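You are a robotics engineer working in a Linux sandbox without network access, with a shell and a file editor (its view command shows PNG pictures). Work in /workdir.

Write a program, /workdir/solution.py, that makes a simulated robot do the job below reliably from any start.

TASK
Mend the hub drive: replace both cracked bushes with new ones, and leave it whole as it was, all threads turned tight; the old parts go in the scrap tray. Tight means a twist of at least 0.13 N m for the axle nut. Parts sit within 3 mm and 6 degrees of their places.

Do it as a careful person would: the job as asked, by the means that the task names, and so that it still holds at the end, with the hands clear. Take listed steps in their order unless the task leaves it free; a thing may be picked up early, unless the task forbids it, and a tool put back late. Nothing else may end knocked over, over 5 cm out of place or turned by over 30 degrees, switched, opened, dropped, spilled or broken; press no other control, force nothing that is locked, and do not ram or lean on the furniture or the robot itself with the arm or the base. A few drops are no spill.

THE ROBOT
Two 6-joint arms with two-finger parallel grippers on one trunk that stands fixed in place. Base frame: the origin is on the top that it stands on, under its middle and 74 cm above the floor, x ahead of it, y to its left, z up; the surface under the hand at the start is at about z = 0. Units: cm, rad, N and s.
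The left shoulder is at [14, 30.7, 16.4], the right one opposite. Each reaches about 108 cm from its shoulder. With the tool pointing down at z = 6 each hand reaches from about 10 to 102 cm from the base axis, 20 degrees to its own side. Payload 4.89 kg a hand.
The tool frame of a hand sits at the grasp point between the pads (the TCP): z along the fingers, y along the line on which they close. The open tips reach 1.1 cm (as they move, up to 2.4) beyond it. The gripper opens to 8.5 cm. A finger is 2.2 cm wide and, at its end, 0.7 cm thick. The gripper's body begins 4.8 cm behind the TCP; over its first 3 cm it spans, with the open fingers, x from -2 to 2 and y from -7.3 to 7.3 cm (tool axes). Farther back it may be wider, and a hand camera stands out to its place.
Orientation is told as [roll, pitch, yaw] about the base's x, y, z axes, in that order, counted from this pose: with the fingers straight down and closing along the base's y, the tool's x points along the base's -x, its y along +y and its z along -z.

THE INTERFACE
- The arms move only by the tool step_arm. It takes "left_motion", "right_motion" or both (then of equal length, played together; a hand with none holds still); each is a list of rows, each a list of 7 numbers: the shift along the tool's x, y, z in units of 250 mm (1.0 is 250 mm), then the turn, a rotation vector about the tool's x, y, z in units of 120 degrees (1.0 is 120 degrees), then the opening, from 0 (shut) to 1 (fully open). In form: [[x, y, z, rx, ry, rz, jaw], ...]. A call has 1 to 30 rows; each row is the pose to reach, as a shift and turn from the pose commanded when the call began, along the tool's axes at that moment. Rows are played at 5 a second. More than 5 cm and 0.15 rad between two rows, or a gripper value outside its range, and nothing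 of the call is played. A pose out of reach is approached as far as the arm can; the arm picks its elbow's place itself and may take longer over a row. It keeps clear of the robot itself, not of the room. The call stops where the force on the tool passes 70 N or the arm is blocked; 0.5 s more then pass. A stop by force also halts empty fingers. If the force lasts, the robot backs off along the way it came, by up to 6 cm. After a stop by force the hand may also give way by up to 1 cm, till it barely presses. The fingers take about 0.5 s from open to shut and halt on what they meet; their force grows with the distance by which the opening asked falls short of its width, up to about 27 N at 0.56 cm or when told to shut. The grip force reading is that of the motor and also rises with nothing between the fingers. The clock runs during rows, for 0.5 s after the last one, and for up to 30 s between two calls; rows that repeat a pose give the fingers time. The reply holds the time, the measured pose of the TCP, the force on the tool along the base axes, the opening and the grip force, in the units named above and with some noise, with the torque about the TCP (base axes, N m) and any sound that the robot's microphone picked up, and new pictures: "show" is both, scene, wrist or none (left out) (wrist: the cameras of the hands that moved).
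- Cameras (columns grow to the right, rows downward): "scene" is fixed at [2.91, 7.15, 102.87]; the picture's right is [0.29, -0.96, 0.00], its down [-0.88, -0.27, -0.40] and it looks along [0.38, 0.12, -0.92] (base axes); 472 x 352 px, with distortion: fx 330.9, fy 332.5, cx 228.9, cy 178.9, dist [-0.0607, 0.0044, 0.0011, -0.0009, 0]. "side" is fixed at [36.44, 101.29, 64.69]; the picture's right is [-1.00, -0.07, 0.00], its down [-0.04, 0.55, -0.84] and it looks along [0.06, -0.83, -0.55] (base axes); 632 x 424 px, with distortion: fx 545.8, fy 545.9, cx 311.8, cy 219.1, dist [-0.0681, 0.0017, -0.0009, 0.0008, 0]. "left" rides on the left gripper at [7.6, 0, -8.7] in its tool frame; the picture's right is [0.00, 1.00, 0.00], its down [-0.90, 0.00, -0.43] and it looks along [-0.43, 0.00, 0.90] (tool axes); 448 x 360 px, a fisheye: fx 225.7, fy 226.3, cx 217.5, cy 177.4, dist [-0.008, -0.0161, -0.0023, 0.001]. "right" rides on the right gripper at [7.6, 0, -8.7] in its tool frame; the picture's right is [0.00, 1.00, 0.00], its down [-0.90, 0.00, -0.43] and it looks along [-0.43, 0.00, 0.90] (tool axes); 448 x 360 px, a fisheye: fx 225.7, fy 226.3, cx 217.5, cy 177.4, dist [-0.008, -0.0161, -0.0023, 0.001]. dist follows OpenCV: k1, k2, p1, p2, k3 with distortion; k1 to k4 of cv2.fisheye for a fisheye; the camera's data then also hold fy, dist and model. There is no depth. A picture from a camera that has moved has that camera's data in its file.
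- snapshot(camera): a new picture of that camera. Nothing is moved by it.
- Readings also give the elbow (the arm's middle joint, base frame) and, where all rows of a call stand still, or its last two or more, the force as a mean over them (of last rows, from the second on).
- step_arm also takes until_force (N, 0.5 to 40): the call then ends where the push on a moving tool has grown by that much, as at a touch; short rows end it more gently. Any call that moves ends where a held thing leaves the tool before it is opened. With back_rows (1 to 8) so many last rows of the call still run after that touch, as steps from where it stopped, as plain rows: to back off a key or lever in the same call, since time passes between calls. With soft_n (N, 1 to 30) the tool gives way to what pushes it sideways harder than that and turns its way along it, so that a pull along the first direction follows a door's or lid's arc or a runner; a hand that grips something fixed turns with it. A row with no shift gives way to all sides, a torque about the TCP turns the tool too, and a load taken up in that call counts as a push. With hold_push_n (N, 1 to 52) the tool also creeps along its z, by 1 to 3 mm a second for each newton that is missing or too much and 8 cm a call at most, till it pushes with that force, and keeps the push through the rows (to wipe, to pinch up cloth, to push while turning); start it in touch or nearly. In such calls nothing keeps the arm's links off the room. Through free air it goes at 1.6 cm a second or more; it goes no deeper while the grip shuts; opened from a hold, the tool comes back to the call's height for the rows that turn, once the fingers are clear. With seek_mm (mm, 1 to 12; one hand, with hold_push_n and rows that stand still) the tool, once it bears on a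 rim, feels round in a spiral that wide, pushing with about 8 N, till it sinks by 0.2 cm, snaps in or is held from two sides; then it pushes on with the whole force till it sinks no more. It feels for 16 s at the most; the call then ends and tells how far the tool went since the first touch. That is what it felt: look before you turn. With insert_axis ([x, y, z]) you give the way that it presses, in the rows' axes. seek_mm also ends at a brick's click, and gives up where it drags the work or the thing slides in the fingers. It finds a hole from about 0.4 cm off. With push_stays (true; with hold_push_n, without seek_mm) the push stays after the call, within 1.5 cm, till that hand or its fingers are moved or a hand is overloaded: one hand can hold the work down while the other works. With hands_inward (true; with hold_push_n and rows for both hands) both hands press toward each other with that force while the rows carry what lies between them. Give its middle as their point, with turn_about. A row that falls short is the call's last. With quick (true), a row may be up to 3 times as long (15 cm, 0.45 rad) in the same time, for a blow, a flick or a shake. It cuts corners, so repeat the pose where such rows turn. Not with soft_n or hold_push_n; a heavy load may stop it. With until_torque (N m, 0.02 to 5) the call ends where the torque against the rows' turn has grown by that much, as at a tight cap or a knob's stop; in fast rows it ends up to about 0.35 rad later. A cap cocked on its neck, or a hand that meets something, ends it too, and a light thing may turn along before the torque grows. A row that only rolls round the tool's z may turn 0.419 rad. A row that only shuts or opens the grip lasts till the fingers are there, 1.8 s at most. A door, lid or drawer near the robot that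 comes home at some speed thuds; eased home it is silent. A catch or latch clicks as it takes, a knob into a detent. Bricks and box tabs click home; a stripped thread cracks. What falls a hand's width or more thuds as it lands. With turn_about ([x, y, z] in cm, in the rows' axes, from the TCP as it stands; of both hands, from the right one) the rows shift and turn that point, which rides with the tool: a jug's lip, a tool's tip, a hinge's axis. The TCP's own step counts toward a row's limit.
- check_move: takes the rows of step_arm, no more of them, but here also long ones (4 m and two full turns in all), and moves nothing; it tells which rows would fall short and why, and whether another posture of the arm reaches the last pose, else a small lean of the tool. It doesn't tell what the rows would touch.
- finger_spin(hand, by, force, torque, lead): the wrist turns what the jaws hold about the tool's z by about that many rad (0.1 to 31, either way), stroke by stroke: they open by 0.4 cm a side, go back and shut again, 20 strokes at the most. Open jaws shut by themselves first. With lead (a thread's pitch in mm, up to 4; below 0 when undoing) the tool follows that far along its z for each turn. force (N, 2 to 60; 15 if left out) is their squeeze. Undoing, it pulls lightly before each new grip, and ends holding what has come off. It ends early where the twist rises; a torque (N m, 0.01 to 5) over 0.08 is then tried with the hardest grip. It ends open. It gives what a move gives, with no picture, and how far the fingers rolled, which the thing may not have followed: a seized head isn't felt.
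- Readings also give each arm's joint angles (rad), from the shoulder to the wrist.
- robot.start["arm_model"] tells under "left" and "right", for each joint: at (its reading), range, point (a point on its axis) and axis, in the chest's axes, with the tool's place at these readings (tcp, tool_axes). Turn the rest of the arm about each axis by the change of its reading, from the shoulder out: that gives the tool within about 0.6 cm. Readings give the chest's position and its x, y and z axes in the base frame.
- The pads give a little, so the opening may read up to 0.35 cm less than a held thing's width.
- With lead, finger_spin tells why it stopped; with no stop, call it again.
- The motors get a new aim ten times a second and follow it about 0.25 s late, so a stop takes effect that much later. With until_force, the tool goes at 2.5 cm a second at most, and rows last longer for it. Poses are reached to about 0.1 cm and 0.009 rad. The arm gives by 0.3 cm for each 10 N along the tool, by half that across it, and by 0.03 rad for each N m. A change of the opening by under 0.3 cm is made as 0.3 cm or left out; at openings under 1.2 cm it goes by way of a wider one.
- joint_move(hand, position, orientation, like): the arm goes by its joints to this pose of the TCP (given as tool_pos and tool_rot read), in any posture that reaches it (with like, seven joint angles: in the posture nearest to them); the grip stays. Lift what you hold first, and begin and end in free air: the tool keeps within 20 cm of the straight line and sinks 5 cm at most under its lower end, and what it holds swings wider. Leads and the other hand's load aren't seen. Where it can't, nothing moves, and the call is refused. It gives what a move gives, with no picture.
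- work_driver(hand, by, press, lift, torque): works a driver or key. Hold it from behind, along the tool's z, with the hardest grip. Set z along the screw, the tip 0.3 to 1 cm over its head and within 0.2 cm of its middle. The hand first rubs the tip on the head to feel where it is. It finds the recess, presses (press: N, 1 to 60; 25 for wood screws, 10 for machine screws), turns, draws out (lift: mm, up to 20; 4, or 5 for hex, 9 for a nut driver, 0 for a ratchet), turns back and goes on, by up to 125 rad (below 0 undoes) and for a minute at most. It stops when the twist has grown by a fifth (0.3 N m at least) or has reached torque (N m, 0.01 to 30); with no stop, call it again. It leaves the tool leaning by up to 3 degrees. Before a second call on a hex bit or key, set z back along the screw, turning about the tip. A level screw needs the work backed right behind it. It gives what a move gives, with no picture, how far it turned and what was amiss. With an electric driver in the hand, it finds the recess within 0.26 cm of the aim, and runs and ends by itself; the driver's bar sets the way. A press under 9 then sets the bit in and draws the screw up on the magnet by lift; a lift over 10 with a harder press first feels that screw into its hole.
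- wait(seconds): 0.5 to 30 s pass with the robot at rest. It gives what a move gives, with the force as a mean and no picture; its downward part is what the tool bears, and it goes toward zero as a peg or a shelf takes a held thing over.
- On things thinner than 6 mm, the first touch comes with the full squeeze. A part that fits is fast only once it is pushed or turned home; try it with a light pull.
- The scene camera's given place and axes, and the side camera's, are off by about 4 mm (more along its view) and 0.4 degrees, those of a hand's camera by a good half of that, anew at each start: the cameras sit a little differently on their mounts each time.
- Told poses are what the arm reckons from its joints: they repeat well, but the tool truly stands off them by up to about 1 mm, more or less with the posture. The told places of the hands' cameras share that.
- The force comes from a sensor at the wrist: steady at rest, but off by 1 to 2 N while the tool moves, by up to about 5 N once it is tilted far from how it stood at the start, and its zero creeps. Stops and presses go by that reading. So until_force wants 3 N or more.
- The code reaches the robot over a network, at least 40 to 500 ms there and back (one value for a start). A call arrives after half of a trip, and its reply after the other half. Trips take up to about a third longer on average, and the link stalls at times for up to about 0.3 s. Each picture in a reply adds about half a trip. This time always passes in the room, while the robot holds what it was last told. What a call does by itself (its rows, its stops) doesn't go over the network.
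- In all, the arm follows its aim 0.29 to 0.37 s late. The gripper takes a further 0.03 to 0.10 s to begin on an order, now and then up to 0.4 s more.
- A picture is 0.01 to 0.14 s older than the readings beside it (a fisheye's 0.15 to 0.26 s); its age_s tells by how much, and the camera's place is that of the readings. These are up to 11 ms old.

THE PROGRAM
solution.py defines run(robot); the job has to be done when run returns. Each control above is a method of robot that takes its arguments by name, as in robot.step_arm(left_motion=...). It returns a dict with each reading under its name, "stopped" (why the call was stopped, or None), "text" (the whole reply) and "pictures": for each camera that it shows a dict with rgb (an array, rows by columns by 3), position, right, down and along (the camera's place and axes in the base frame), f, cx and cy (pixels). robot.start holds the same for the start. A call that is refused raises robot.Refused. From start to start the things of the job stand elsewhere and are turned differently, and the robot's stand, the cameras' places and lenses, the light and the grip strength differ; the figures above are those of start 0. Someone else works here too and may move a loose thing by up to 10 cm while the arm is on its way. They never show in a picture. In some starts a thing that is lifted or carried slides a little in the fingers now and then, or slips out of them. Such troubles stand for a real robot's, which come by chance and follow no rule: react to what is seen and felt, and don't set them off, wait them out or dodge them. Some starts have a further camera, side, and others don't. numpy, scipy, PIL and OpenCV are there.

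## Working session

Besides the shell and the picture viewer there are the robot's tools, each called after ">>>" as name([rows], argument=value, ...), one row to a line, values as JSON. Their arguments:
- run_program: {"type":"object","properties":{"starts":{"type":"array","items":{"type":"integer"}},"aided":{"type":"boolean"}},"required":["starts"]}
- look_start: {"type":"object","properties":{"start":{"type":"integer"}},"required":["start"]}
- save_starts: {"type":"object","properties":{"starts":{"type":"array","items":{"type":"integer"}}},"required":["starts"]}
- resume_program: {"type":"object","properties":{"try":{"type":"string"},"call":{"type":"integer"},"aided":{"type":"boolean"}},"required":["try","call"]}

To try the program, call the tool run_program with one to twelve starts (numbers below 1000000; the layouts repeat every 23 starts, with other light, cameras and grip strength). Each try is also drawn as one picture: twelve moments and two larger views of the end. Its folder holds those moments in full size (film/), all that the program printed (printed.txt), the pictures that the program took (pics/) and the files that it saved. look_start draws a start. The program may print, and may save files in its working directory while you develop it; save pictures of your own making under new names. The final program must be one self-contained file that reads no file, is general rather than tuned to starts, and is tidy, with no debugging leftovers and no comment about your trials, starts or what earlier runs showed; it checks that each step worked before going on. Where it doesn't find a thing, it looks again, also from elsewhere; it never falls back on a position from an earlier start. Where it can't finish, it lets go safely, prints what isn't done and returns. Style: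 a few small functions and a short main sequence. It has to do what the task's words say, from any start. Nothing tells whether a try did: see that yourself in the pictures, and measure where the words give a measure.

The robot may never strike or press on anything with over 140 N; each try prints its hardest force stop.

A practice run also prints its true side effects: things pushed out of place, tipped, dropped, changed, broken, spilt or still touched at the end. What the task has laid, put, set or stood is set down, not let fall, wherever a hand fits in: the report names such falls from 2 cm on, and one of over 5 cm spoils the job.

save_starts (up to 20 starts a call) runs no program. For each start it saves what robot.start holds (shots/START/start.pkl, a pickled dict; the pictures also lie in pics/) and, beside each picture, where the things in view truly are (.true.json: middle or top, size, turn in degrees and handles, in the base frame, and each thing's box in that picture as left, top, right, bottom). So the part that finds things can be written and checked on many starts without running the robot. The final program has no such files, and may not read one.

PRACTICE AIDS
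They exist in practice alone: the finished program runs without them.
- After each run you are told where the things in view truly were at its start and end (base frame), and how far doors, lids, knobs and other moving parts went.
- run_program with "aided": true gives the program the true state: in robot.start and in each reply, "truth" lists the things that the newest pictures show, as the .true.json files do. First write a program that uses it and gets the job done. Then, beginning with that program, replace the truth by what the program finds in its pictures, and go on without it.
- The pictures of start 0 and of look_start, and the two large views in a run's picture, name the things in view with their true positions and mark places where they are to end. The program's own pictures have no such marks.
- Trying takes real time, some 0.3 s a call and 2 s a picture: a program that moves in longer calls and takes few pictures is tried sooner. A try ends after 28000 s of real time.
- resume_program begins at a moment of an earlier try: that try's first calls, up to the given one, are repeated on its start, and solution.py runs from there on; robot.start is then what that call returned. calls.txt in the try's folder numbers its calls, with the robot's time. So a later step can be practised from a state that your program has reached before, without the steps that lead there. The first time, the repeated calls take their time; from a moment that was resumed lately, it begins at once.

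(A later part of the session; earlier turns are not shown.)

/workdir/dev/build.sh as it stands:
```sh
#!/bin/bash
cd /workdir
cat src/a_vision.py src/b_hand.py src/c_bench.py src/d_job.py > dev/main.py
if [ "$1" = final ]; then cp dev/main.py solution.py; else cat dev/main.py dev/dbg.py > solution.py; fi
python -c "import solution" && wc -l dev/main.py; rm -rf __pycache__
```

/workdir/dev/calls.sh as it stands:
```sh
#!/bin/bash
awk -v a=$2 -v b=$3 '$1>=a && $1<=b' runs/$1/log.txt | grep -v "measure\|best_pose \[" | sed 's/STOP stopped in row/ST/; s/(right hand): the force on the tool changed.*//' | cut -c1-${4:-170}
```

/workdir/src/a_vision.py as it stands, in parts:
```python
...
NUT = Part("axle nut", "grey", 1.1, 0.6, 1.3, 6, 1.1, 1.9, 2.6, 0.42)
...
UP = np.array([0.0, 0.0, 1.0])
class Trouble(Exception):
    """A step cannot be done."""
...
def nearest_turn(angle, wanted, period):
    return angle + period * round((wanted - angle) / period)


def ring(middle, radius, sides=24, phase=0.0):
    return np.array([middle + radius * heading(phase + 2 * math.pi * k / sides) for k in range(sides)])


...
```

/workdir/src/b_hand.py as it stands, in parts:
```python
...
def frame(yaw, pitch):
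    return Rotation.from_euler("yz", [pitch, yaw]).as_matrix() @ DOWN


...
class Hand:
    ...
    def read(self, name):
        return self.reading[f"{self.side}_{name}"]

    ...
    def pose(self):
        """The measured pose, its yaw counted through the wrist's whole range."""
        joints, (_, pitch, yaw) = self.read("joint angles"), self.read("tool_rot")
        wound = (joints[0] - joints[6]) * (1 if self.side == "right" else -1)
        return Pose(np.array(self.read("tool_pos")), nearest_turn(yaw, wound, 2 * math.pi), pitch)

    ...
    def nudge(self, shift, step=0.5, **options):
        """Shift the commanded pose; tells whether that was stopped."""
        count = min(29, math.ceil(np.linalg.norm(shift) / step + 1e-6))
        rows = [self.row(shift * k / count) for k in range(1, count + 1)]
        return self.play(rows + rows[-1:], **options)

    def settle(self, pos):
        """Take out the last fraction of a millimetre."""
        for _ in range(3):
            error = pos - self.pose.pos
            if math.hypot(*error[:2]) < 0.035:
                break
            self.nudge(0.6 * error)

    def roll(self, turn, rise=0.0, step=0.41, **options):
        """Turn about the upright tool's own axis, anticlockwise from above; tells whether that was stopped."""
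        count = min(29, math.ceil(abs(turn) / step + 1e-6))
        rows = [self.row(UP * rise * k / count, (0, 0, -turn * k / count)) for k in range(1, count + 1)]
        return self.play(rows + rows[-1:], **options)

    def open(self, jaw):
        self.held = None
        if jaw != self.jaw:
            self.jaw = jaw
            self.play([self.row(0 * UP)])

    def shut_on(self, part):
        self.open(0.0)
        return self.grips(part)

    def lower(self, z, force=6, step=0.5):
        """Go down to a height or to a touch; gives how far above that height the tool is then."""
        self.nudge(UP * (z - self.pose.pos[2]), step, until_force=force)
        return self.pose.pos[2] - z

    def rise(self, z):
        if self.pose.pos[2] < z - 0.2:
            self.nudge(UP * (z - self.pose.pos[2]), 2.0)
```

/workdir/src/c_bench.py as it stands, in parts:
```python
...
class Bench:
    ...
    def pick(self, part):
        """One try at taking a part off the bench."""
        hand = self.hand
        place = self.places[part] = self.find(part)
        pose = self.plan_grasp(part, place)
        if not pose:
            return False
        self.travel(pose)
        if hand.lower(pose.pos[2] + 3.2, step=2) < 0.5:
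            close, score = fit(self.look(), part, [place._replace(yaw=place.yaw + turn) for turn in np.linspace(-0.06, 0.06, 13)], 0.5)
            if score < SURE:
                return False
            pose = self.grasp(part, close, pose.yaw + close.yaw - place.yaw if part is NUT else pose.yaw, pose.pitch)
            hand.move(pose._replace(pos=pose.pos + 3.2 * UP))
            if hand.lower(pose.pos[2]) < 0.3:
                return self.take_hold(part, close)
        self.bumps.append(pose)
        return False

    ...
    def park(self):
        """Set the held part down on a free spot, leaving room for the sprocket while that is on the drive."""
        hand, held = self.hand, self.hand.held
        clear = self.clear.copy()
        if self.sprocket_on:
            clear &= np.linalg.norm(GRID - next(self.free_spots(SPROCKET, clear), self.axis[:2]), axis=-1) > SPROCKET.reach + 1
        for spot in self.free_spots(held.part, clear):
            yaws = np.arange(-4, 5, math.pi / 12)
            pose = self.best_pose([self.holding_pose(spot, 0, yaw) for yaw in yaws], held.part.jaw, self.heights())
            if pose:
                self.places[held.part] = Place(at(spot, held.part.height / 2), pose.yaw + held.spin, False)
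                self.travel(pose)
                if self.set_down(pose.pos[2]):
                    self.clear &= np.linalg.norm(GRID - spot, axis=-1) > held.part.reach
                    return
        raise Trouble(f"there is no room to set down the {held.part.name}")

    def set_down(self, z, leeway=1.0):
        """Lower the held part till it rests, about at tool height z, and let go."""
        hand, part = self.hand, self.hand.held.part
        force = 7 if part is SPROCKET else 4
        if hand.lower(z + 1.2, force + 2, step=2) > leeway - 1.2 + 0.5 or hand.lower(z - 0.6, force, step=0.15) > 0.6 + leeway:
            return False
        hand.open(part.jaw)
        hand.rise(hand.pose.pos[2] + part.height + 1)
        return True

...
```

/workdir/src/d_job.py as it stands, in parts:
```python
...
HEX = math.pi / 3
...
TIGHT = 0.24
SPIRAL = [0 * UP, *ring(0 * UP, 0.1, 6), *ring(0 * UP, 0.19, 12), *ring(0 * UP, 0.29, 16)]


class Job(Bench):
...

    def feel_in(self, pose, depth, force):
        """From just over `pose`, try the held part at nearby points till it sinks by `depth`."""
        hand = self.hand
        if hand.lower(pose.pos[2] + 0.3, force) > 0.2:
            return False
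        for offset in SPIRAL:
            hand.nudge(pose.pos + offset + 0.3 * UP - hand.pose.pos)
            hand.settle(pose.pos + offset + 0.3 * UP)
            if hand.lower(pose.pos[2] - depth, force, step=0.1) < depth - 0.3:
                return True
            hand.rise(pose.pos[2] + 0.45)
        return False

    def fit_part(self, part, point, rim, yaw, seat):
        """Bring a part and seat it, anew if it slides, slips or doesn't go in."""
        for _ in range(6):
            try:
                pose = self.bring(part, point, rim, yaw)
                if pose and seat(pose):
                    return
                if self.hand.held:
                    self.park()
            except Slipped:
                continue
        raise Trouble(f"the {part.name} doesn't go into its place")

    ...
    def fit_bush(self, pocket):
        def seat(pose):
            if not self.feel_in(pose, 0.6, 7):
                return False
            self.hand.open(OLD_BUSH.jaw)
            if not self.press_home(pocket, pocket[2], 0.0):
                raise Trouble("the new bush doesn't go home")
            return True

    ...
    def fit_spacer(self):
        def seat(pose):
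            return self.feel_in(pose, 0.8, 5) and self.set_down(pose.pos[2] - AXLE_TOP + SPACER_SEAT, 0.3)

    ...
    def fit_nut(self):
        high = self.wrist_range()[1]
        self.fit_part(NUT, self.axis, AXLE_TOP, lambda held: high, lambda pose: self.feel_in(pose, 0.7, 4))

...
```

```bash
cd /workdir && dev/calls.sh 019_start0 142 262 190
```

```text
 142   300     . r [30.19, 27.03, 7.56] [0.0, 0.0, 0.712] F [0.6, 0.0, -0.1] Tz -0.02 gap 3.8  
 142   300    < set_down True
 142   300  > fit_bush [34.    5.45  9.1 ]
 142   300   > fit_part new bush [34.    5.45  9.1 ] 8.00 fn fn
 142   300    > bring new bush [34.    5.45  9.1 ] 8.00 fn
 142   300     > fetch new bush
 142   300      > pick new bush
 142   300       > find new bush
 142   300        > seen new bush [view,view,view,view] [31.46  8.    0.  ]
 142   300        < seen [Pl([30.14 18.24  1.2 ],0.00,False),Pl([17.95  2.6   1.2 ],0.00,False)]
 143   300        < best_pose Po([30.14 18.86  3.2 ],1.57,0.30)
 144   302        . r [30.18, 27.0, 17.29] [0.0, 0.002, 0.712] F [-0.1, 0.3, -0.2] Tz -0.01 gap 3.8  
 145   304        . r [30.15, 18.84, 17.28] [0.002, 0.298, 1.571] F [1.1, 1.4, 0.1] Tz 0.0 gap 3.75  
 146   306        . r [30.15, 18.84, 17.29] [0.0, 0.298, 1.571] F [0.8, 1.2, -0.1] Tz 0.01 gap 4.28  
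 147   306        . PIC 147
 147   306        . TRUE cracked bush (30.2, 27.0, 1.6) -94.0 0
 147   306        > seen new bush [view] [30.14 18.24  1.2 ]
 147   306        < seen [Pl([18.31  2.9   1.2 ],0.00,False)]
 147   306       < find Pl([18.31  2.9   1.2 ],0.00,False)
 148   306       < best_pose Po([18.31  2.9   3.2 ],0.52,0)
 149   309       . r [18.32, 2.92, 17.18] [-0.004, -0.002, 0.52] F [1.0, 0.3, 0.1] Tz 0.01 gap 4.28  
 150   314       . r [18.28, 2.96, 6.44] [-0.004, 0.0, 0.522] F [0.7, 0.3, 0.0] Tz 0.0 gap 4.28 {'until_force': 6} 
 151   314       . PIC 151
 151   314       fit new bush [Pl([18.25  2.8   1.2 ],-0.06,False),0.93] from Pl([18.31  2.9   1.2 ],0.00,False)
 152   315       . r [18.23, 2.84, 6.45] [-0.004, -0.002, 0.522] F [0.6, 0.1, 0.5] Tz 0.0 gap 4.28  
 153   318       . r [18.24, 2.78, 3.18] [-0.004, -0.002, 0.522] F [0.3, 0.1, 0.3] Tz 0.01 gap 4.28 {'until_force': 6} 
 153   318       > take_hold new bush Pl([18.25  2.8   1.2 ],-0.06,False)
 154   319        . r [18.24, 2.78, 3.19] [-0.004, 0.0, 0.522] F [0.4, 0.2, 1.1] Tz 0.0 gap 2.2  
 154   319       < take_hold True
 154   319      < pick True
 155   322     . r [18.26, 2.66, 18.01] [-0.004, 0.0, 0.522] F [0.5, -0.3, 0.0] Tz -0.01 gap 2.2  
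 156   326     . r [34.06, 5.57, 18.03] [-0.002, -0.007, 2.355] F [0.0, 0.7, -0.7] Tz 0.01 gap 2.2  
 156   326     > has_slid
 157   326      . PIC 157
 157   326      . TRUE new bush (34.0, 5.6, 16.0) -52.0 0
 157   326      fit new bush [Pl([34.11  5.62 16.04],1.77,False),0.79] from Pl([34.04  5.59 16.04],1.77,False)
 157   326     < has_slid False
 157   326    < bring Po([34.01  5.44 11.19],2.36,0.00)
 157   326    > feel_in Po([34.01  5.44 11.19],2.36,0.00) 0.60 7
 158   330     . r [34.05, 5.58, 11.49] [-0.002, -0.007, 2.353] F [0.7, 0.3, -0.1] Tz 0.01 gap 2.2 {'until_force': 7} 
 159   331     . r [34.02, 5.39, 11.47] [-0.002, -0.007, 2.353] F [0.7, 0.3, 0.0] Tz 0.01 gap 2.2  
 160   332     . r [34.02, 5.39, 11.47] [-0.002, -0.007, 2.353] F [0.6, 0.3, 0.0] Tz 0.01 gap 2.2  
 161   333     . r [34.0, 5.47, 11.54] [-0.002, -0.007, 2.353] F [0.7, 0.3, -0.7] Tz 0.01 gap 2.2  
 162   336     . r [34.02, 5.45, 11.12] [-0.002, -0.007, 2.353] F [0.8, -0.8, 0.7] Tz 0.01 gap 2.2 {'until_force': 7} ST 9 
 163   337     . r [33.99, 5.45, 11.6] [-0.002, -0.007, 2.353] F [1.4, 0.2, -0.5] Tz -0.01 gap 2.2  
 164   338     . r [34.12, 5.47, 11.5] [-0.002, -0.007, 2.353] F [0.5, -0.3, -0.6] Tz -0.01 gap 2.2  
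 165   340     . r [34.12, 5.44, 11.01] [-0.002, -0.005, 2.353] F [0.6, -0.9, -0.3] Tz 0.02 gap 2.2 {'until_force': 7} ST 10 
 166   342     . r [34.12, 5.46, 11.64] [-0.002, -0.007, 2.352] F [1.1, 0.0, -0.3] Tz -0.01 gap 2.2  
 167   343     . r [34.12, 5.46, 11.57] [-0.002, -0.007, 2.352] F [1.0, 0.0, -0.3] Tz 0.0 gap 2.2  
 168   344     . r [34.07, 5.57, 11.54] [-0.002, -0.007, 2.352] F [1.3, -0.3, -0.1] Tz 0.01 gap 2.2  
 169   345     . r [34.07, 5.58, 11.44] [-0.002, -0.007, 2.352] F [0.9, -0.6, -0.6] Tz 0.01 gap 2.2  
 170   346     . r [34.02, 5.45, 11.51] [-0.002, -0.007, 2.352] F [1.2, 0.1, -0.7] Tz 0.01 gap 2.2  
 171   349     . r [34.06, 5.44, 11.04] [-0.002, -0.005, 2.353] F [1.6, -0.7, -0.5] Tz 0.03 gap 2.2 {'until_force': 7} ST 10 
 172   350     . r [34.05, 5.44, 11.68] [-0.001, -0.007, 2.353] F [0.6, 0.1, -0.1] Tz 0.02 gap 2.2  
 173   351     . r [33.98, 5.53, 11.49] [-0.001, -0.007, 2.353] F [0.0, -0.1, 0.3] Tz 0.01 gap 2.2  
 174   354     . r [33.98, 5.54, 11.12] [-0.001, -0.007, 2.353] F [0.5, -0.3, 0.2] Tz 0.02 gap 2.2 {'until_force': 7} ST 9 
 175   355     . r [33.99, 5.54, 11.61] [-0.001, -0.007, 2.353] F [-0.1, -0.1, -0.1] Tz -0.01 gap 2.2  
 176   356     . r [33.88, 5.49, 11.49] [-0.001, -0.007, 2.353] F [-0.2, 0.2, -0.6] Tz 0.0 gap 2.2  
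 177   357     . r [33.92, 5.42, 11.48] [-0.001, -0.007, 2.353] F [0.0, 0.4, 0.0] Tz 0.0 gap 2.2  
 178   360     . r [33.94, 5.42, 11.08] [-0.001, -0.007, 2.353] F [0.1, 0.4, -0.2] Tz 0.01 gap 2.2 {'until_force': 7} ST 9 
 179   361     . r [33.92, 5.42, 11.7] [-0.001, -0.007, 2.353] F [0.1, 0.1, 0.2] Tz 0.01 gap 2.2  
 180   362     . r [33.94, 5.29, 11.49] [-0.001, -0.007, 2.353] F [0.2, 0.3, -0.4] Tz 0.01 gap 2.2  
 181   363     . r [33.97, 5.42, 11.48] [-0.001, -0.007, 2.353] F [0.2, -0.2, -0.1] Tz 0.01 gap 2.2  
 182   364     . r [33.97, 5.42, 11.48] [-0.001, -0.007, 2.353] F [0.0, -0.2, -0.1] Tz 0.01 gap 2.2  
 183   366     . r [34.03, 5.32, 11.46] [-0.001, -0.007, 2.353] F [0.1, -0.1, -0.4] Tz 0.01 gap 2.2  
 184   368     . r [34.04, 5.31, 10.77] [-0.002, -0.005, 2.353] F [2.1, -1.2, 2.4] Tz 0.02 gap 2.2 {'until_force': 7} 
 184   368    < feel_in True
 185   370    . r [34.01, 5.3, 10.62] [-0.004, -0.005, 2.361] F [0.3, 0.4, 0.8] Tz 0.02 gap 3.73  
 185   370    > press_home [34.    5.45  9.1 ] 9.10 0.00
 186   371     . r [33.98, 5.28, 13.02] [-0.004, -0.005, 2.361] F [0.7, -0.4, -0.8] Tz 0.0 gap 3.73  
 187   372     . r [33.97, 5.29, 13.01] [-0.004, -0.005, 2.361] F [0.6, -0.4, -0.6] Tz -0.01 gap 0.0  
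 188   374     . r [34.02, 5.49, 12.99] [-0.004, -0.005, 2.361] F [0.3, -0.3, -0.8] Tz 0.0 gap 0.0  
 189   378     . r [33.99, 5.53, 11.46] [-0.004, -0.004, 2.361] F [-0.1, 0.7, 3.2] Tz 0.01 gap 0.0 {'until_force': 14} ST 16 
 190   379     . r [34.04, 5.45, 17.17] [-0.004, -0.005, 2.361] F [0.5, -0.1, -0.1] Tz 0.0 gap 0.0  
 190   379    < press_home True
 190   379  > fit_bush [34.   10.54  9.1 ]
 190   379   > fit_part new bush [34.   10.54  9.1 ] 8.00 fn fn
 190   379    > bring new bush [34.   10.54  9.1 ] 8.00 fn
 190   379     > fetch new bush
 190   379      > pick new bush
 190   379       > find new bush
 190   379        > seen new bush [] [31.46  8.    0.  ]
 190   379        < seen []
 190   379        > survey 0.00
 191   381         . r [34.04, 5.45, 17.17] [-0.004, -0.005, 2.361] F [0.7, -0.1, 0.1] Tz 0.0 gap 8.53  
 192   383         . r [34.08, 5.48, 28.99] [-0.004, -0.005, 2.361] F [-0.4, 0.0, -0.3] Tz 0.0 gap 8.53  
 193   388         . r [37.88, -18.0, 29.02] [0.0, 0.103, -0.005] F [-0.5, 0.4, -0.3] Tz 0.02 gap 8.53  
 194   388         . PIC 194
 194   388         . TRUE new bush (34.0, 5.4, 7.9) -53.0 0
 195   391         . r [37.9, 10.04, 28.93] [-0.002, 0.1, 0.002] F [0.1, -0.9, 0.3] Tz 0.0 gap 8.53  
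 196   391         . PIC 196
 197   393         . r [26.06, 13.97, 29.05] [-0.004, 0.346, 0.003] F [0.1, -0.2, 1.2] Tz 0.0 gap 8.53  
 198   393         . PIC 198
 199   395         . r [25.87, -9.98, 28.89] [0.007, 0.349, -0.003] F [0.6, -0.2, -0.2] Tz 0.0 gap 8.53  
 200   395         . PIC 200
 200   395        > seen new bush [view,view,view,view] [31.46  8.    0.  ]
 200   395        < seen [Pl([30.46 18.47  1.2 ],0.00,False)]
 201   395        < best_pose Po([30.46 18.47  3.2 ],-1.57,0)
 202   399        . r [30.41, 18.41, 17.13] [-0.003, -0.004, -1.569] F [1.0, 0.2, 0.2] Tz 0.02 gap 8.53  
 203   401        . r [30.41, 18.42, 17.13] [-0.001, -0.004, -1.569] F [0.8, 0.3, 0.2] Tz 0.02 gap 4.25  
 204   401        . PIC 204
 204   401        > seen new bush [view] [30.46 18.47  1.2 ]
 204   401        < seen [Pl([30.44 18.44  1.2 ],0.00,False)]
 204   401       < find Pl([30.44 18.44  1.2 ],0.00,False)
 205   401       < best_pose Po([30.44 18.44  3.2 ],-1.57,0)
 206   402       . r [30.42, 18.44, 17.21] [-0.001, -0.004, -1.569] F [0.8, 0.4, 0.4] Tz 0.01 gap 4.25  
 207   408       . r [30.46, 18.45, 6.43] [-0.003, -0.004, -1.569] F [0.2, 0.1, 0.3] Tz 0.02 gap 4.25 {'until_force': 6} 
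 208   408       . PIC 208
 208   408       fit new bush [Pl([30.43 18.44  1.2 ],0.02,False),0.95] from Pl([30.44 18.44  1.2 ],0.00,False)
 209   409       . r [30.45, 18.43, 6.44] [0.004, 0.009, -1.569] F [-0.2, 0.1, 0.0] Tz 0.03 gap 4.25  
 210   412       . r [30.37, 18.46, 3.19] [0.004, 0.009, -1.569] F [0.5, 0.3, 0.6] Tz 0.03 gap 4.25 {'until_force': 6} 
 210   412       > take_hold new bush Pl([30.43 18.44  1.2 ],0.02,False)
 211   413        . r [30.37, 18.46, 3.2] [0.004, 0.009, -1.569] F [0.3, 0.1, 1.1] Tz 0.02 gap 2.2  
 211   413       < take_hold True
 211   413      < pick True
 212   415     . r [30.43, 18.5, 18.03] [0.004, 0.009, -1.569] F [1.1, 0.4, -0.2] Tz 0.0 gap 2.2  
 213   420     . r [34.01, 10.55, 18.05] [0.003, 0.007, 0.782] F [0.0, 0.0, 0.2] Tz 0.01 gap 2.2  
 213   420     > has_slid
 214   420      . PIC 214
 214   420      . TRUE new bush (34.0, 10.6, 16.0) 38.0 0
 214   420      fit new bush [Pl([33.88 10.61 16.05],2.37,False),0.79] from Pl([34.02 10.57 16.05],2.37,False)
 214   420     < has_slid False
 214   420    < bring Po([33.98 10.52 11.2 ],0.79,0.00)
 214   420    > feel_in Po([33.98 10.52 11.2 ],0.79,0.00) 0.60 7
 215   424     . r [33.99, 10.57, 11.49] [0.003, 0.007, 0.78] F [0.2, 0.6, 0.3] Tz 0.02 gap 2.2 {'until_force': 7} 
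 216   425     . r [34.01, 10.46, 11.47] [0.003, 0.007, 0.78] F [0.2, 0.7, 0.1] Tz 0.03 gap 2.2  
 217   426     . r [33.98, 10.57, 11.57] [0.003, 0.007, 0.78] F [-0.4, 0.2, 0.2] Tz 0.02 gap 2.2  
 218   428     . r [33.99, 10.55, 11.55] [0.003, 0.007, 0.78] F [-0.4, 0.5, 0.4] Tz 0.02 gap 2.2  
 219   431     . r [34.01, 10.46, 10.65] [0.003, 0.007, 0.78] F [0.2, 0.7, 2.6] Tz 0.03 gap 2.2 {'until_force': 7} 
 219   431    < feel_in True
 220   432    . r [34.0, 10.45, 10.56] [0.003, 0.007, 0.78] F [0.5, 0.8, 0.2] Tz 0.02 gap 3.73  
 220   432    > press_home [34.   10.54  9.1 ] 9.10 0.00
 221   433     . r [33.95, 10.46, 13.0] [0.003, 0.007, 0.78] F [0.9, 0.9, -0.9] Tz 0.01 gap 3.73  
 222   434     . r [33.95, 10.46, 13.0] [0.003, 0.007, 0.78] F [0.9, 0.8, -0.6] Tz 0.0 gap 0.0  
 223   436     . r [34.01, 10.57, 12.97] [0.003, 0.007, 0.78] F [0.6, 0.5, -0.3] Tz 0.0 gap 0.0  
 224   439     . r [34.05, 10.63, 11.46] [0.004, 0.005, 0.78] F [0.8, 0.5, 2.3] Tz 0.02 gap 0.0 {'until_force': 14} ST 16 
 225   441     . r [34.0, 10.6, 17.21] [0.003, 0.007, 0.78] F [0.7, 0.7, -0.5] Tz 0.01 gap 0.0  
 225   441    < press_home True
 225   441 > build_drive
 225   441  > fit_sprocket
 225   441   > fit_part sprocket [31.46  8.    0.  ] 12.05 fn fn
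 225   441    > bring sprocket [31.46  8.    0.  ] 12.05 fn
 225   441     > fetch sprocket
 225   441      > pick sprocket
 225   441       > find sprocket
 226   441        < best_pose Po([ 20.   -10.     4.75],0.78,0)
 227   444        . r [20.02, -9.99, 17.17] [0.0, -0.002, 0.781] F [1.0, 0.5, 0.2] Tz 0.01 gap 0.0  
 228   445        . r [20.03, -9.98, 17.16] [0.0, 0.0, 0.781] F [0.8, 0.3, 0.2] Tz 0.01 gap 5.95  
 229   445        . PIC 229
 229   445        . TRUE new bush (34.0, 10.5, 7.9) 38.0 0
 229   445        > seen sprocket [view] [ 20.  -10.    1.8]
 229   445        < seen [Pl([19.96 -9.95  1.8 ],0.00,False)]
 229   445       < find Pl([19.96 -9.95  1.8 ],0.00,False)
 230   445       < best_pose Po([19.96 -9.95  4.75],0.79,0)
 231   447       . r [20.04, -9.99, 17.3] [0.0, 0.0, 0.789] F [0.4, 0.3, 0.1] Tz 0.02 gap 5.95  
 232   452       . r [19.98, -10.03, 7.95] [0.0, 0.0, 0.789] F [0.4, 0.0, 0.3] Tz 0.03 gap 5.95 {'until_force': 6} 
 233   452       . PIC 233
 233   452       fit sprocket [Pl([20.01 -9.94  1.8 ],0.00,False),0.93] from Pl([19.96 -9.95  1.8 ],0.00,False)
 234   453       . r [20.06, -9.93, 7.93] [0.0, 0.0, 0.789] F [-0.1, 0.1, -0.4] Tz 0.02 gap 5.95  
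 235   455       . r [20.08, -9.9, 4.77] [0.0, 0.0, 0.789] F [0.7, 0.4, 0.6] Tz 0.02 gap 5.95 {'until_force': 6} 
 235   455       > take_hold sprocket Pl([20.01 -9.94  1.8 ],0.00,False)
 236   457        . r [20.06, -9.91, 4.77] [-0.002, 0.0, 0.786] F [0.5, 0.0, 1.0] Tz 0.01 gap 4.05  
 236   457       < take_hold True
 236   457      < pick True
 237   460     . r [19.98, -9.98, 19.65] [-0.002, 0.0, 0.784] F [0.4, 0.0, -5.5] Tz 0.01 gap 4.05  
 238   462     . r [31.57, 8.12, 19.57] [-0.001, 0.0, 0.785] F [0.5, -0.4, -4.8] Tz 0.01 gap 4.05  
 238   462     > has_slid
 239   462      . PIC 239
 239   462      . TRUE chain sprocket (31.5, 8.0, 16.6) -90.0 0
 239   462      fit sprocket [Pl([31.5   8.03 16.6 ],-0.00,False),0.74] from Pl([31.53  8.08 16.6 ],-0.00,False)
 239   462     < has_slid False
 239   462    < bring Po([31.5   8.04 16.82],0.79,0.00)
 239   462    > feel_in Po([31.5   8.04 16.82],0.79,0.00) 1.50 8
 240   465     . r [31.53, 8.06, 17.1] [-0.002, 0.0, 0.784] F [0.3, 1.2, -4.7] Tz 0.02 gap 4.05 {'until_force': 8} 
 241   466     . r [31.53, 8.05, 17.11] [-0.002, 0.0, 0.784] F [0.4, 1.0, -4.5] Tz 0.02 gap 4.05  
 242   470     . r [31.52, 8.05, 15.37] [-0.002, 0.0, 0.784] F [0.5, 0.1, -4.6] Tz 0.03 gap 4.05 {'until_force': 8} 
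 242   470    < feel_in True
 243   472    . r [31.52, 8.05, 15.37] [-0.002, 0.0, 0.784] F [0.5, 0.2, -4.5] Tz 0.03 gap 4.05  
 244   477    . r [31.53, 8.06, 12.42] [-0.002, 0.0, 0.784] F [0.5, 1.0, -2.5] Tz 0.01 gap 4.05 {'until_force': 8} ST 24 
 245   478    . r [31.53, 8.06, 12.42] [-0.002, 0.0, 0.784] F [0.3, 0.6, 0.1] Tz 0.03 gap 5.92  
 245   478  > fit_spacer
 245   478   > fit_part spacer [31.46  8.    0.  ] 13.85 fn fn
 245   478    > bring spacer [31.46  8.    0.  ] 13.85 fn
 245   478     > fetch spacer
 245   478      > pick spacer
 245   478       > find spacer
 246   478        < best_pose Po([21.25 19.5   2.65],1.31,0)
 247   480        . r [31.51, 8.05, 17.27] [-0.002, 0.0, 0.784] F [-0.3, 0.6, -0.7] Tz 0.0 gap 5.92  
 248   482        . r [21.24, 19.49, 17.22] [0.002, 0.0, 1.309] F [1.1, 0.8, 0.1] Tz 0.01 gap 5.92  
 249   483        . r [21.26, 19.47, 17.22] [0.002, 0.0, 1.309] F [1.2, 0.5, 0.2] Tz 0.01 gap 4.12  
 250   483        . PIC 250
 250   483        > seen spacer [view] [21.25 19.5   0.65]
 250   483        < seen [Pl([21.25 19.59  0.65],0.00,False)]
 250   483       < find Pl([21.25 19.59  0.65],0.26,False)
 251   483       < best_pose Po([21.25 19.59  2.65],1.31,0)
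 252   485       . r [21.31, 19.58, 17.32] [0.002, 0.0, 1.309] F [0.4, 0.2, 0.2] Tz 0.01 gap 4.12  
 253   490       . r [21.31, 19.65, 5.86] [0.002, 0.0, 1.309] F [0.3, 0.4, 0.1] Tz 0.03 gap 4.12 {'until_force': 6} 
 254   490       . PIC 254
 254   490       fit spacer [Pl([21.27 19.61  0.65],0.20,False),0.97] from Pl([21.25 19.59  0.65],0.26,False)
 255   492       . r [21.23, 19.6, 5.76] [0.002, 0.0, 1.309] F [1.3, -0.1, -0.1] Tz 0.03 gap 4.12  
 256   494       . r [21.24, 19.61, 2.73] [0.002, 0.0, 1.309] F [1.2, -0.3, 0.6] Tz 0.03 gap 4.12 {'until_force': 6} 
 256   494       > take_hold spacer Pl([21.27 19.61  0.65],0.20,False)
 257   495        . r [21.24, 19.61, 2.74] [0.002, 0.0, 1.309] F [0.8, 0.0, 1.7] Tz 0.02 gap 2.4  
 257   495       < take_hold True
 257   495      < pick True
 258   498     . r [21.19, 19.58, 17.48] [0.002, 0.0, 1.309] F [0.3, 0.5, -0.9] Tz 0.0 gap 2.4  
 259   500     . r [31.52, 8.01, 17.51] [-0.007, 0.002, 1.3] F [0.2, 0.1, -0.8] Tz 0.01 gap 2.4  
 259   500     > has_slid
 260   500      . PIC 260
 260   500      . TRUE axle spacer (31.5, 7.9, 15.4) -76.0 0
 260   500      fit spacer [Pl([31.49  7.94 15.42],0.19,False),0.94] from Pl([31.54  8.01 15.42],0.19,False)
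 260   500     < has_slid False
 260   500    < bring Po([31.46  7.99 16.59],1.30,0.00)
 260   500    > feel_in Po([31.46  7.99 16.59],1.30,0.00) 0.80 5
 261   501     . r [31.5, 8.0, 16.9] [-0.005, 0.002, 1.3] F [0.9, 0.3, -0.4] Tz 0.01 gap 2.4 {'until_force': 5} 
 262   502     . r [31.41, 7.99, 16.89] [-0.005, 0.002, 1.3] F [0.5, 0.8, -0.5] Tz 0.01 gap 2.4  
```

```bash
cd /workdir && grep -n "feel_in\|fit spacer\|fit new\|fit sprock" runs/019_start6/log.txt | cut -c1-170 | head -60
```

```text
254: 145   345       fit new bush [Pl([45.23  3.09  1.2 ],-0.01,False),0.92] from Pl([45.25  3.06  1.2 ],0.00,False)
266: 151   360      fit new bush [Pl([33.98  5.57 16.  ],2.09,False),0.71] from Pl([33.92  5.45 16.  ],2.09,False)
269: 151   360    > feel_in Po([33.95  5.46 11.21],2.36,0.00) 0.60 7
276: 157   373    < feel_in True
325: 181   418       fit new bush [Pl([ 22.55 -19.49   1.2 ],0.03,False),0.94] from Pl([ 22.55 -19.49   1.2 ],0.00,False)
337: 187   431      fit new bush [Pl([34.02 10.52 15.93],0.82,False),0.73] from Pl([33.94 10.58 15.93],0.82,False)
340: 187   431    > feel_in Po([33.96 10.52 11.22],0.78,-0.00) 0.60 7
347: 193   444    < feel_in True
378: 207   469       fit sprocket [Pl([16.48 -7.69  1.8 ],0.00,False),0.92] from Pl([16.46 -7.68  1.8 ],0.00,False)
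390: 213   482      fit sprocket [Pl([31.45  8.05 16.5 ],0.00,False),0.70] from Pl([31.45  8.06 16.5 ],0.00,False)
393: 213   482    > feel_in Po([31.46  8.02 16.83],0.79,0.00) 1.50 8
400: 219   495    < feel_in True
426: 231   519       fit spacer [Pl([43.71 17.7   0.65],0.85,False),0.97] from Pl([43.74 17.65  0.65],0.79,False)
438: 237   531      fit spacer [Pl([31.41  8.02 15.3 ],0.86,False),0.94] from Pl([31.4   8.01 15.3 ],0.86,False)
441: 237   531    > feel_in Po([31.43  8.   16.59],1.60,0.00) 0.80 5
448: 243   542    < feel_in True
482: 259   576       fit spacer [Pl([20.07  7.91  0.65],-0.84,False),0.97] from Pl([19.95  7.92  0.65],-0.79,False)
494: 265   587      fit spacer [Pl([31.46  8.11 15.39],-0.83,False),0.95] from Pl([31.42  8.11 15.39],-0.83,False)
497: 265   587    > feel_in Po([31.41  7.99 16.52],0.00,-0.00) 0.80 5
503: 270   597    < feel_in True
537: 286   634       fit spacer [Pl([42.93  6.55  0.65],1.89,False),0.93] from Pl([42.95  6.51  0.65],1.83,False)
549: 292   645      fit spacer [Pl([31.56  8.13 15.58],1.87,False),0.91] from Pl([31.48  8.08 15.58],1.87,False)
552: 292   645    > feel_in Po([31.45  7.97 16.42],2.60,0.00) 0.80 5
571: 310   678    < feel_in True
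605: 326   710       fit spacer [Pl([42.9  13.81  0.65],2.94,False),0.91] from Pl([42.98 13.82  0.65],2.88,False)
617: 332   722      fit spacer [Pl([31.54  7.92 15.49],2.94,False),0.92] from Pl([31.48  7.9  15.49],2.94,False)
620: 332   722    > feel_in Po([31.41  7.98 16.56],3.40,0.00) 0.80 5
689: 400   838    < feel_in True
723: 416   870       fit spacer [Pl([43.02  6.57  0.65],2.68,False),0.93] from Pl([43.07  6.56  0.65],2.62,False)
735: 422   882      fit spacer [Pl([31.5   8.03 15.5 ],2.67,False),0.92] from Pl([31.44  8.   15.5 ],2.67,False)
738: 422   882    > feel_in Po([31.43  7.98 16.52],2.60,0.00) 0.80 5
756: 439   913    < feel_in True
790: 455   945       fit spacer [Pl([42.94 14.18  0.65],3.73,False),0.90] from Pl([43.04 14.19  0.65],3.67,False)
802: 461   956      fit spacer [Pl([31.48  7.97 15.51],3.72,False),0.91] from Pl([31.37  7.96 15.51],3.72,False)
805: 461   956    > feel_in Po([31.37  7.97 16.48],3.40,0.00) 0.80 5
865: 520  1061    < feel_in True
```

```bash
cd /workdir && dev/calls.sh 019_start6 326 402 170
```

```text
 326   710       . PIC 326
 326   710       fit spacer [Pl([42.9  13.81  0.65],2.94,False),0.91] from Pl([42.98 13.82  0.65],2.88,False)
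 327   713       . r [42.83, 13.82, 5.82] [0.0, 0.005, -2.883] F [-0.6, 0.4, 0.0] Tz 0.05 gap 4.11  
 328   715       . r [42.86, 13.82, 2.7] [0.0, 0.005, -2.883] F [-0.8, 0.2, 0.5] Tz 0.01 gap 4.11 {'until_force': 6} 
 328   715       > take_hold spacer Pl([42.9  13.81  0.65],2.94,False)
 329   717        . r [42.86, 13.83, 2.71] [0.0, 0.005, -2.883] F [-0.3, 0.2, 0.5] Tz 0.01 gap 2.37  
 329   717       < take_hold True
 329   717      < pick True
 330   720     . r [42.83, 13.82, 17.49] [0.0, 0.005, -2.883] F [-0.7, 0.2, -0.6] Tz 0.03 gap 2.37  
 331   722     . r [31.45, 7.9, 17.55] [0.004, 0.001, -2.885] F [-0.5, 0.0, -0.3] Tz 0.0 gap 2.37  
 331   722     > has_slid
 332   722      . PIC 332
 332   722      . TRUE axle spacer (31.8, 8.0, 15.5) 67.0 0
 332   722      fit spacer [Pl([31.54  7.92 15.49],2.94,False),0.92] from Pl([31.48  7.9  15.49],2.94,False)
 332   722     < has_slid False
 332   722    < bring Po([31.41  7.98 16.56],3.40,0.00)
 332   722    > feel_in Po([31.41  7.98 16.56],3.40,0.00) 0.80 5
 333   724     . r [31.44, 7.92, 16.8] [0.004, 0.002, -2.883] F [-0.7, 0.0, -0.4] Tz 0.02 gap 2.37 {'until_force': 5} 
 334   726     . r [31.42, 8.03, 16.88] [0.004, 0.002, -2.883] F [0.0, 0.3, -0.3] Tz 0.01 gap 2.37  
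 335   727     . r [31.42, 8.03, 16.89] [0.004, 0.002, -2.883] F [-0.4, 0.2, -0.6] Tz 0.02 gap 2.37  
 336   728     . r [31.38, 7.96, 16.83] [0.004, 0.002, -2.883] F [-0.3, 0.2, -0.7] Tz 0.01 gap 2.37  
 337   731     . r [31.33, 7.94, 16.45] [0.003, 0.002, -2.885] F [-1.5, 0.2, 0.3] Tz 0.01 gap 2.37 {'until_force': 5} ST 7 
 338   732     . r [31.45, 7.98, 17.05] [0.004, 0.002, -2.883] F [-0.8, 0.1, -0.2] Tz 0.0 gap 2.37  
 339   734     . r [31.47, 7.98, 16.79] [0.004, 0.002, -2.883] F [-0.8, 0.4, -0.1] Tz 0.01 gap 2.37  
 340   735     . r [31.52, 7.92, 16.88] [0.004, 0.002, -2.883] F [-0.9, 0.3, -0.7] Tz 0.0 gap 2.37  
 341   736     . r [31.51, 7.92, 16.88] [0.004, 0.002, -2.883] F [-0.9, 0.3, -0.6] Tz 0.01 gap 2.37  
 342   738     . r [31.5, 8.03, 16.87] [0.004, 0.002, -2.883] F [-0.5, 0.2, -0.3] Tz 0.0 gap 2.37  
 343   740     . r [31.51, 8.04, 16.52] [0.004, 0.002, -2.883] F [-0.5, 0.2, 0.4] Tz 0.01 gap 2.37 {'until_force': 5} ST 8 
 344   742     . r [31.5, 8.02, 17.0] [0.004, 0.002, -2.883] F [-0.7, 0.2, -0.1] Tz 0.0 gap 2.37  
 345   743     . r [31.44, 8.09, 16.87] [0.004, 0.002, -2.883] F [-0.7, 0.6, -0.2] Tz 0.02 gap 2.37  
 346   746     . r [31.45, 8.13, 16.51] [0.004, 0.002, -2.883] F [-0.8, 0.1, 0.7] Tz 0.03 gap 2.37 {'until_force': 5} ST 8 
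 347   747     . r [31.44, 8.11, 17.01] [0.004, 0.002, -2.883] F [-0.5, 0.2, -0.7] Tz 0.02 gap 2.37  
 348   749     . r [31.37, 8.01, 16.87] [0.004, 0.002, -2.883] F [-0.9, 0.4, -0.6] Tz 0.03 gap 2.37  
 349   750     . r [31.37, 8.01, 16.87] [0.004, 0.002, -2.883] F [-0.8, 0.3, -0.5] Tz 0.03 gap 2.37  
 350   752     . r [31.37, 8.01, 16.87] [0.004, 0.002, -2.883] F [-0.6, 0.1, -0.6] Tz 0.02 gap 2.37  
 351   753     . r [31.38, 8.16, 16.85] [0.004, 0.002, -2.883] F [-0.6, 0.3, -0.5] Tz 0.02 gap 2.37  
 352   756     . r [31.39, 8.14, 16.52] [0.004, 0.002, -2.883] F [-0.8, -0.3, 0.5] Tz 0.02 gap 2.37 {'until_force': 5} ST 7 
 353   757     . r [31.38, 8.18, 17.01] [0.004, 0.002, -2.883] F [-1.0, -0.1, -0.6] Tz 0.02 gap 2.37  
 354   759     . r [31.29, 8.0, 16.88] [0.004, 0.002, -2.883] F [-0.8, 0.1, -0.9] Tz 0.02 gap 2.37  
 355   761     . r [31.24, 7.96, 16.32] [0.004, 0.002, -2.883] F [-0.9, 0.1, -0.2] Tz 0.01 gap 2.37 {'until_force': 5} ST 9 
 356   763     . r [31.27, 7.96, 17.1] [0.004, 0.002, -2.883] F [-0.6, 0.0, -0.7] Tz -0.01 gap 2.37  
 357   764     . r [31.4, 7.85, 16.83] [0.004, 0.002, -2.883] F [-1.1, 0.5, -0.5] Tz 0.04 gap 2.37  
 358   766     . r [31.4, 7.86, 16.83] [0.004, 0.002, -2.883] F [-0.9, 0.4, -0.7] Tz 0.05 gap 2.37  
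 359   767     . r [31.31, 7.91, 16.82] [0.004, 0.002, -2.883] F [-0.4, 0.2, -0.6] Tz 0.02 gap 2.37  
 360   768     . r [31.32, 7.92, 16.9] [0.004, 0.002, -2.883] F [-0.8, 0.4, -0.7] Tz 0.02 gap 2.37  
 361   771     . r [31.28, 7.92, 16.37] [0.004, 0.002, -2.883] F [-1.2, 0.0, 0.4] Tz 0.02 gap 2.37 {'until_force': 5} ST 9 
 362   773     . r [31.32, 7.88, 16.98] [0.004, 0.002, -2.883] F [-0.9, 0.0, -0.5] Tz 0.0 gap 2.37  
 363   774     . r [31.48, 7.91, 16.87] [0.004, 0.002, -2.883] F [-0.8, 0.0, -0.7] Tz 0.0 gap 2.37  
 364   777     . r [31.5, 7.92, 16.51] [0.004, 0.002, -2.883] F [-1.0, 0.2, 0.3] Tz 0.03 gap 2.37 {'until_force': 5} ST 8 
 365   778     . r [31.49, 7.93, 16.98] [0.004, 0.002, -2.883] F [-1.1, 0.0, -0.6] Tz 0.01 gap 2.37  
 366   780     . r [31.64, 7.95, 16.87] [0.004, 0.002, -2.883] F [-1.2, -0.3, -0.6] Tz 0.02 gap 2.37  
 367   781     . r [31.53, 7.99, 16.85] [0.004, 0.002, -2.883] F [-0.8, -0.2, -0.3] Tz 0.01 gap 2.37  
 368   782     . r [31.63, 7.95, 16.85] [0.004, 0.002, -2.883] F [-0.8, -0.1, -0.8] Tz 0.02 gap 2.37  
 369   784     . r [31.63, 7.95, 16.85] [0.004, 0.002, -2.883] F [-0.9, -0.3, -0.6] Tz 0.02 gap 2.37  
 370   786     . r [31.67, 7.96, 16.49] [0.004, 0.002, -2.883] F [-0.6, -0.5, 0.6] Tz 0.02 gap 2.37 {'until_force': 5} ST 8 
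 371   788     . r [31.63, 7.95, 16.99] [0.004, 0.002, -2.883] F [-1.2, 0.0, -0.5] Tz 0.02 gap 2.37  
 372   789     . r [31.59, 8.1, 16.86] [0.004, 0.002, -2.883] F [-1.1, -0.5, -0.6] Tz 0.02 gap 2.37  
 373   792     . r [31.59, 8.13, 16.49] [0.004, 0.002, -2.883] F [-0.5, -0.5, 0.1] Tz 0.03 gap 2.37 {'until_force': 5} ST 8 
 374   793     . r [31.58, 8.15, 17.02] [0.004, 0.002, -2.883] F [-0.3, 0.1, -0.7] Tz 0.01 gap 2.37  
 375   795     . r [31.45, 8.12, 16.82] [0.004, 0.002, -2.883] F [-0.4, 0.3, -0.7] Tz 0.0 gap 2.37  
 376   796     . r [31.46, 8.11, 16.83] [0.004, 0.002, -2.883] F [-0.3, 0.2, -0.6] Tz 0.0 gap 2.37  
 377   798     . r [31.52, 8.19, 16.9] [0.004, 0.002, -2.883] F [-0.6, 0.3, -0.5] Tz 0.0 gap 2.37  
 378   799     . r [31.45, 8.11, 16.92] [0.004, 0.002, -2.883] F [-0.7, 0.2, -0.5] Tz -0.01 gap 2.37  
 379   802     . r [31.47, 8.14, 16.51] [0.004, 0.002, -2.883] F [-0.4, 0.4, 0.3] Tz 0.01 gap 2.37 {'until_force': 5} ST 8 
 380   803     . r [31.45, 8.13, 17.0] [0.004, 0.002, -2.883] F [-0.8, 0.1, -0.6] Tz 0.02 gap 2.37  
 381   804     . r [31.45, 8.13, 16.88] [0.004, 0.002, -2.883] F [-0.6, 0.1, -0.4] Tz 0.01 gap 2.37  
 382   806     . r [31.45, 8.13, 16.88] [0.004, 0.002, -2.883] F [-0.8, 0.3, -0.5] Tz 0.01 gap 2.37  
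 383   808     . r [31.38, 8.17, 16.87] [0.004, 0.002, -2.883] F [-0.9, -0.3, -0.5] Tz 0.01 gap 2.37  
 384   810     . r [31.41, 8.22, 16.5] [0.004, 0.002, -2.883] F [-0.8, 0.6, 0.5] Tz 0.02 gap 2.37 {'until_force': 5} ST 8 
 385   812     . r [31.39, 8.19, 16.98] [0.004, 0.002, -2.883] F [-1.0, 0.4, -0.7] Tz 0.02 gap 2.37  
 386   813     . r [31.37, 8.1, 16.87] [0.004, 0.002, -2.883] F [-1.0, 0.4, -0.7] Tz 0.03 gap 2.37  
 387   814     . r [31.25, 8.18, 16.86] [0.004, 0.002, -2.883] F [-0.6, 0.2, -0.6] Tz 0.01 gap 2.37  
 388   816     . r [31.25, 8.18, 16.86] [0.004, 0.002, -2.883] F [-0.8, 0.5, -0.6] Tz 0.02 gap 2.37  
 389   817     . r [31.34, 8.12, 16.84] [0.004, 0.002, -2.883] F [-0.8, 0.3, -0.5] Tz 0.02 gap 2.37  
 390   820     . r [31.34, 8.1, 16.48] [0.004, 0.002, -2.883] F [-0.8, 0.5, 0.7] Tz 0.04 gap 2.37 {'until_force': 5} ST 7 
 391   821     . r [31.36, 8.11, 16.96] [0.004, 0.002, -2.883] F [-0.5, 0.0, -0.4] Tz 0.02 gap 2.37  
 392   823     . r [31.28, 8.17, 16.94] [0.004, 0.002, -2.883] F [-0.6, 0.0, -0.6] Tz 0.03 gap 2.37  
 393   824     . r [31.21, 8.08, 16.83] [0.004, 0.002, -2.883] F [-0.6, 0.2, -0.7] Tz 0.02 gap 2.37  
 394   827     . r [31.24, 7.99, 16.37] [0.004, 0.002, -2.885] F [-0.7, -0.2, 0.2] Tz 0.02 gap 2.37 {'until_force': 5} ST 9 
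 395   828     . r [31.23, 8.02, 17.02] [0.004, 0.002, -2.883] F [-1.0, 0.8, -0.7] Tz 0.02 gap 2.37  
 396   830     . r [31.23, 8.03, 16.87] [0.004, 0.002, -2.883] F [-1.0, 0.3, -0.3] Tz 0.01 gap 2.37  
 397   831     . r [31.23, 8.03, 16.87] [0.004, 0.002, -2.883] F [-0.9, 0.4, -0.5] Tz 0.0 gap 2.37  
 398   833     . r [31.15, 7.96, 16.88] [0.004, 0.002, -2.883] F [-1.1, 0.1, -0.4] Tz 0.02 gap 2.37  
 399   834     . r [31.28, 7.95, 16.85] [0.004, 0.002, -2.883] F [-0.5, -0.2, -0.6] Tz 0.01 gap 2.37  
 400   838     . r [31.27, 7.94, 15.72] [0.004, 0.002, -2.883] F [-0.7, -0.1, -0.3] Tz 0.05 gap 2.37 {'until_force': 5} 
 400   838    < feel_in True
 400   838    > set_down 14.01 0.30
 401   839     . r [31.23, 7.97, 15.26] [0.004, 0.002, -2.883] F [-1.7, -0.2, -0.1] Tz 0.03 gap 2.37 {'until_force': 6} 
 401   839    < set_down False
 401   839    > park
 402   839     < best_pose Po([42.98  6.5   2.71],3.07,0.00)
```

```bash
cd /workdir && python - <<'EOF'
import re
p='src/c_bench.py'; s=open(p).read()
s=s.replace("if hand.lower(z + 1.2, force + 2, step=2) > leeway - 1.2 + 0.5 or hand.lower(z - 0.6, force, step=0.15) > 0.6 + leeway:",
"if hand.lower(z + leeway + 0.3, force + 2, step=2) > 0.3 or hand.lower(z - 0.6, force, step=0.15) > 0.6 + leeway:")
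open(p,'w').write(s)
p='src/d_job.py'; s=open(p).read()
s=s.replace("SPIRAL = [0 * UP, *ring(0 * UP, 0.1, 6), *ring(0 * UP, 0.19, 12), *ring(0 * UP, 0.29, 16)]\n",
"NEARBY = np.stack(np.meshgrid(np.linspace(-0.4, 0.4, 41), np.linspace(-0.4, 0.4, 41), 0.0), -1).reshape(-1, 3)\n")
old=s[s.index("    def feel_in("):s.index("    def fit_part(")]
new='''    def feel_in(self, pose, depth, force=7):
        """From just over `pose`, try the held part at the likeliest points nearby till it sinks by `depth`."""
        hand = self.hand
        if hand.lower(pose.pos[2] + 0.3, force) > 0.2:
            return False
        points = pose.pos + NEARBY @ frame(pose.yaw, 0.0).T
        doubt = np.sum((NEARBY / (0.18, 0.11, 1)) ** 2, axis=1)
        for _ in range(24):
            hand.settle(points[doubt.argmin()] + 0.3 * UP)
            if hand.lower(pose.pos[2] - depth, force, step=0.1) < depth - 0.35:
                return True
            doubt += 2.5 * np.exp(-np.sum((points - hand.pose.pos)[:, :2] ** 2, axis=1) / 0.07 ** 2)
            hand.rise(pose.pos[2] + 0.4)
        return False

'''
s=s.replace(old,new)
s=s.replace("self.feel_in(pose, 0.6, 7)","self.feel_in(pose, 0.6)").replace("self.feel_in(pose, 0.8, 5)","self.feel_in(pose, 0.8)").replace("self.feel_in(pose, 0.7, 4)","self.feel_in(pose, 0.7, 6)")
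s=s.replace('''        hand = self.hand
        hand.open(0.34)
        hand.roll(nearest_turn(0.0, yaw - hand.pose.yaw, HEX))
        if not hand.shut_on(NUT):
            raise Trouble("the fingers miss the axle nut")
''','''        hand, held = self.hand, self.hand.held
        hand.open(0.34)
        hand.roll(nearest_turn(0.0, yaw - hand.pose.yaw, HEX))
        if not hand.shut_on(NUT):
            raise Trouble("the fingers miss the axle nut")
        hand.held = held
''')
open(p,'w').write(s)
p='src/b_hand.py'; s=open(p).read()
old=s[s.index("    def settle("):s.index("    def roll(")]
new='''    def settle(self, pos):
        """Take out the last fraction of a millimetre."""
        for share in (0.9, 0.6, 0.6):
            error = pos - self.pose.pos
            if math.hypot(*error[:2]) < 0.04:
                break
            self.nudge(share * error)

'''
s=s.replace(old,new)
open(p,'w').write(s)
EOF
dev/build.sh
```

```text
928 dev/main.py
```

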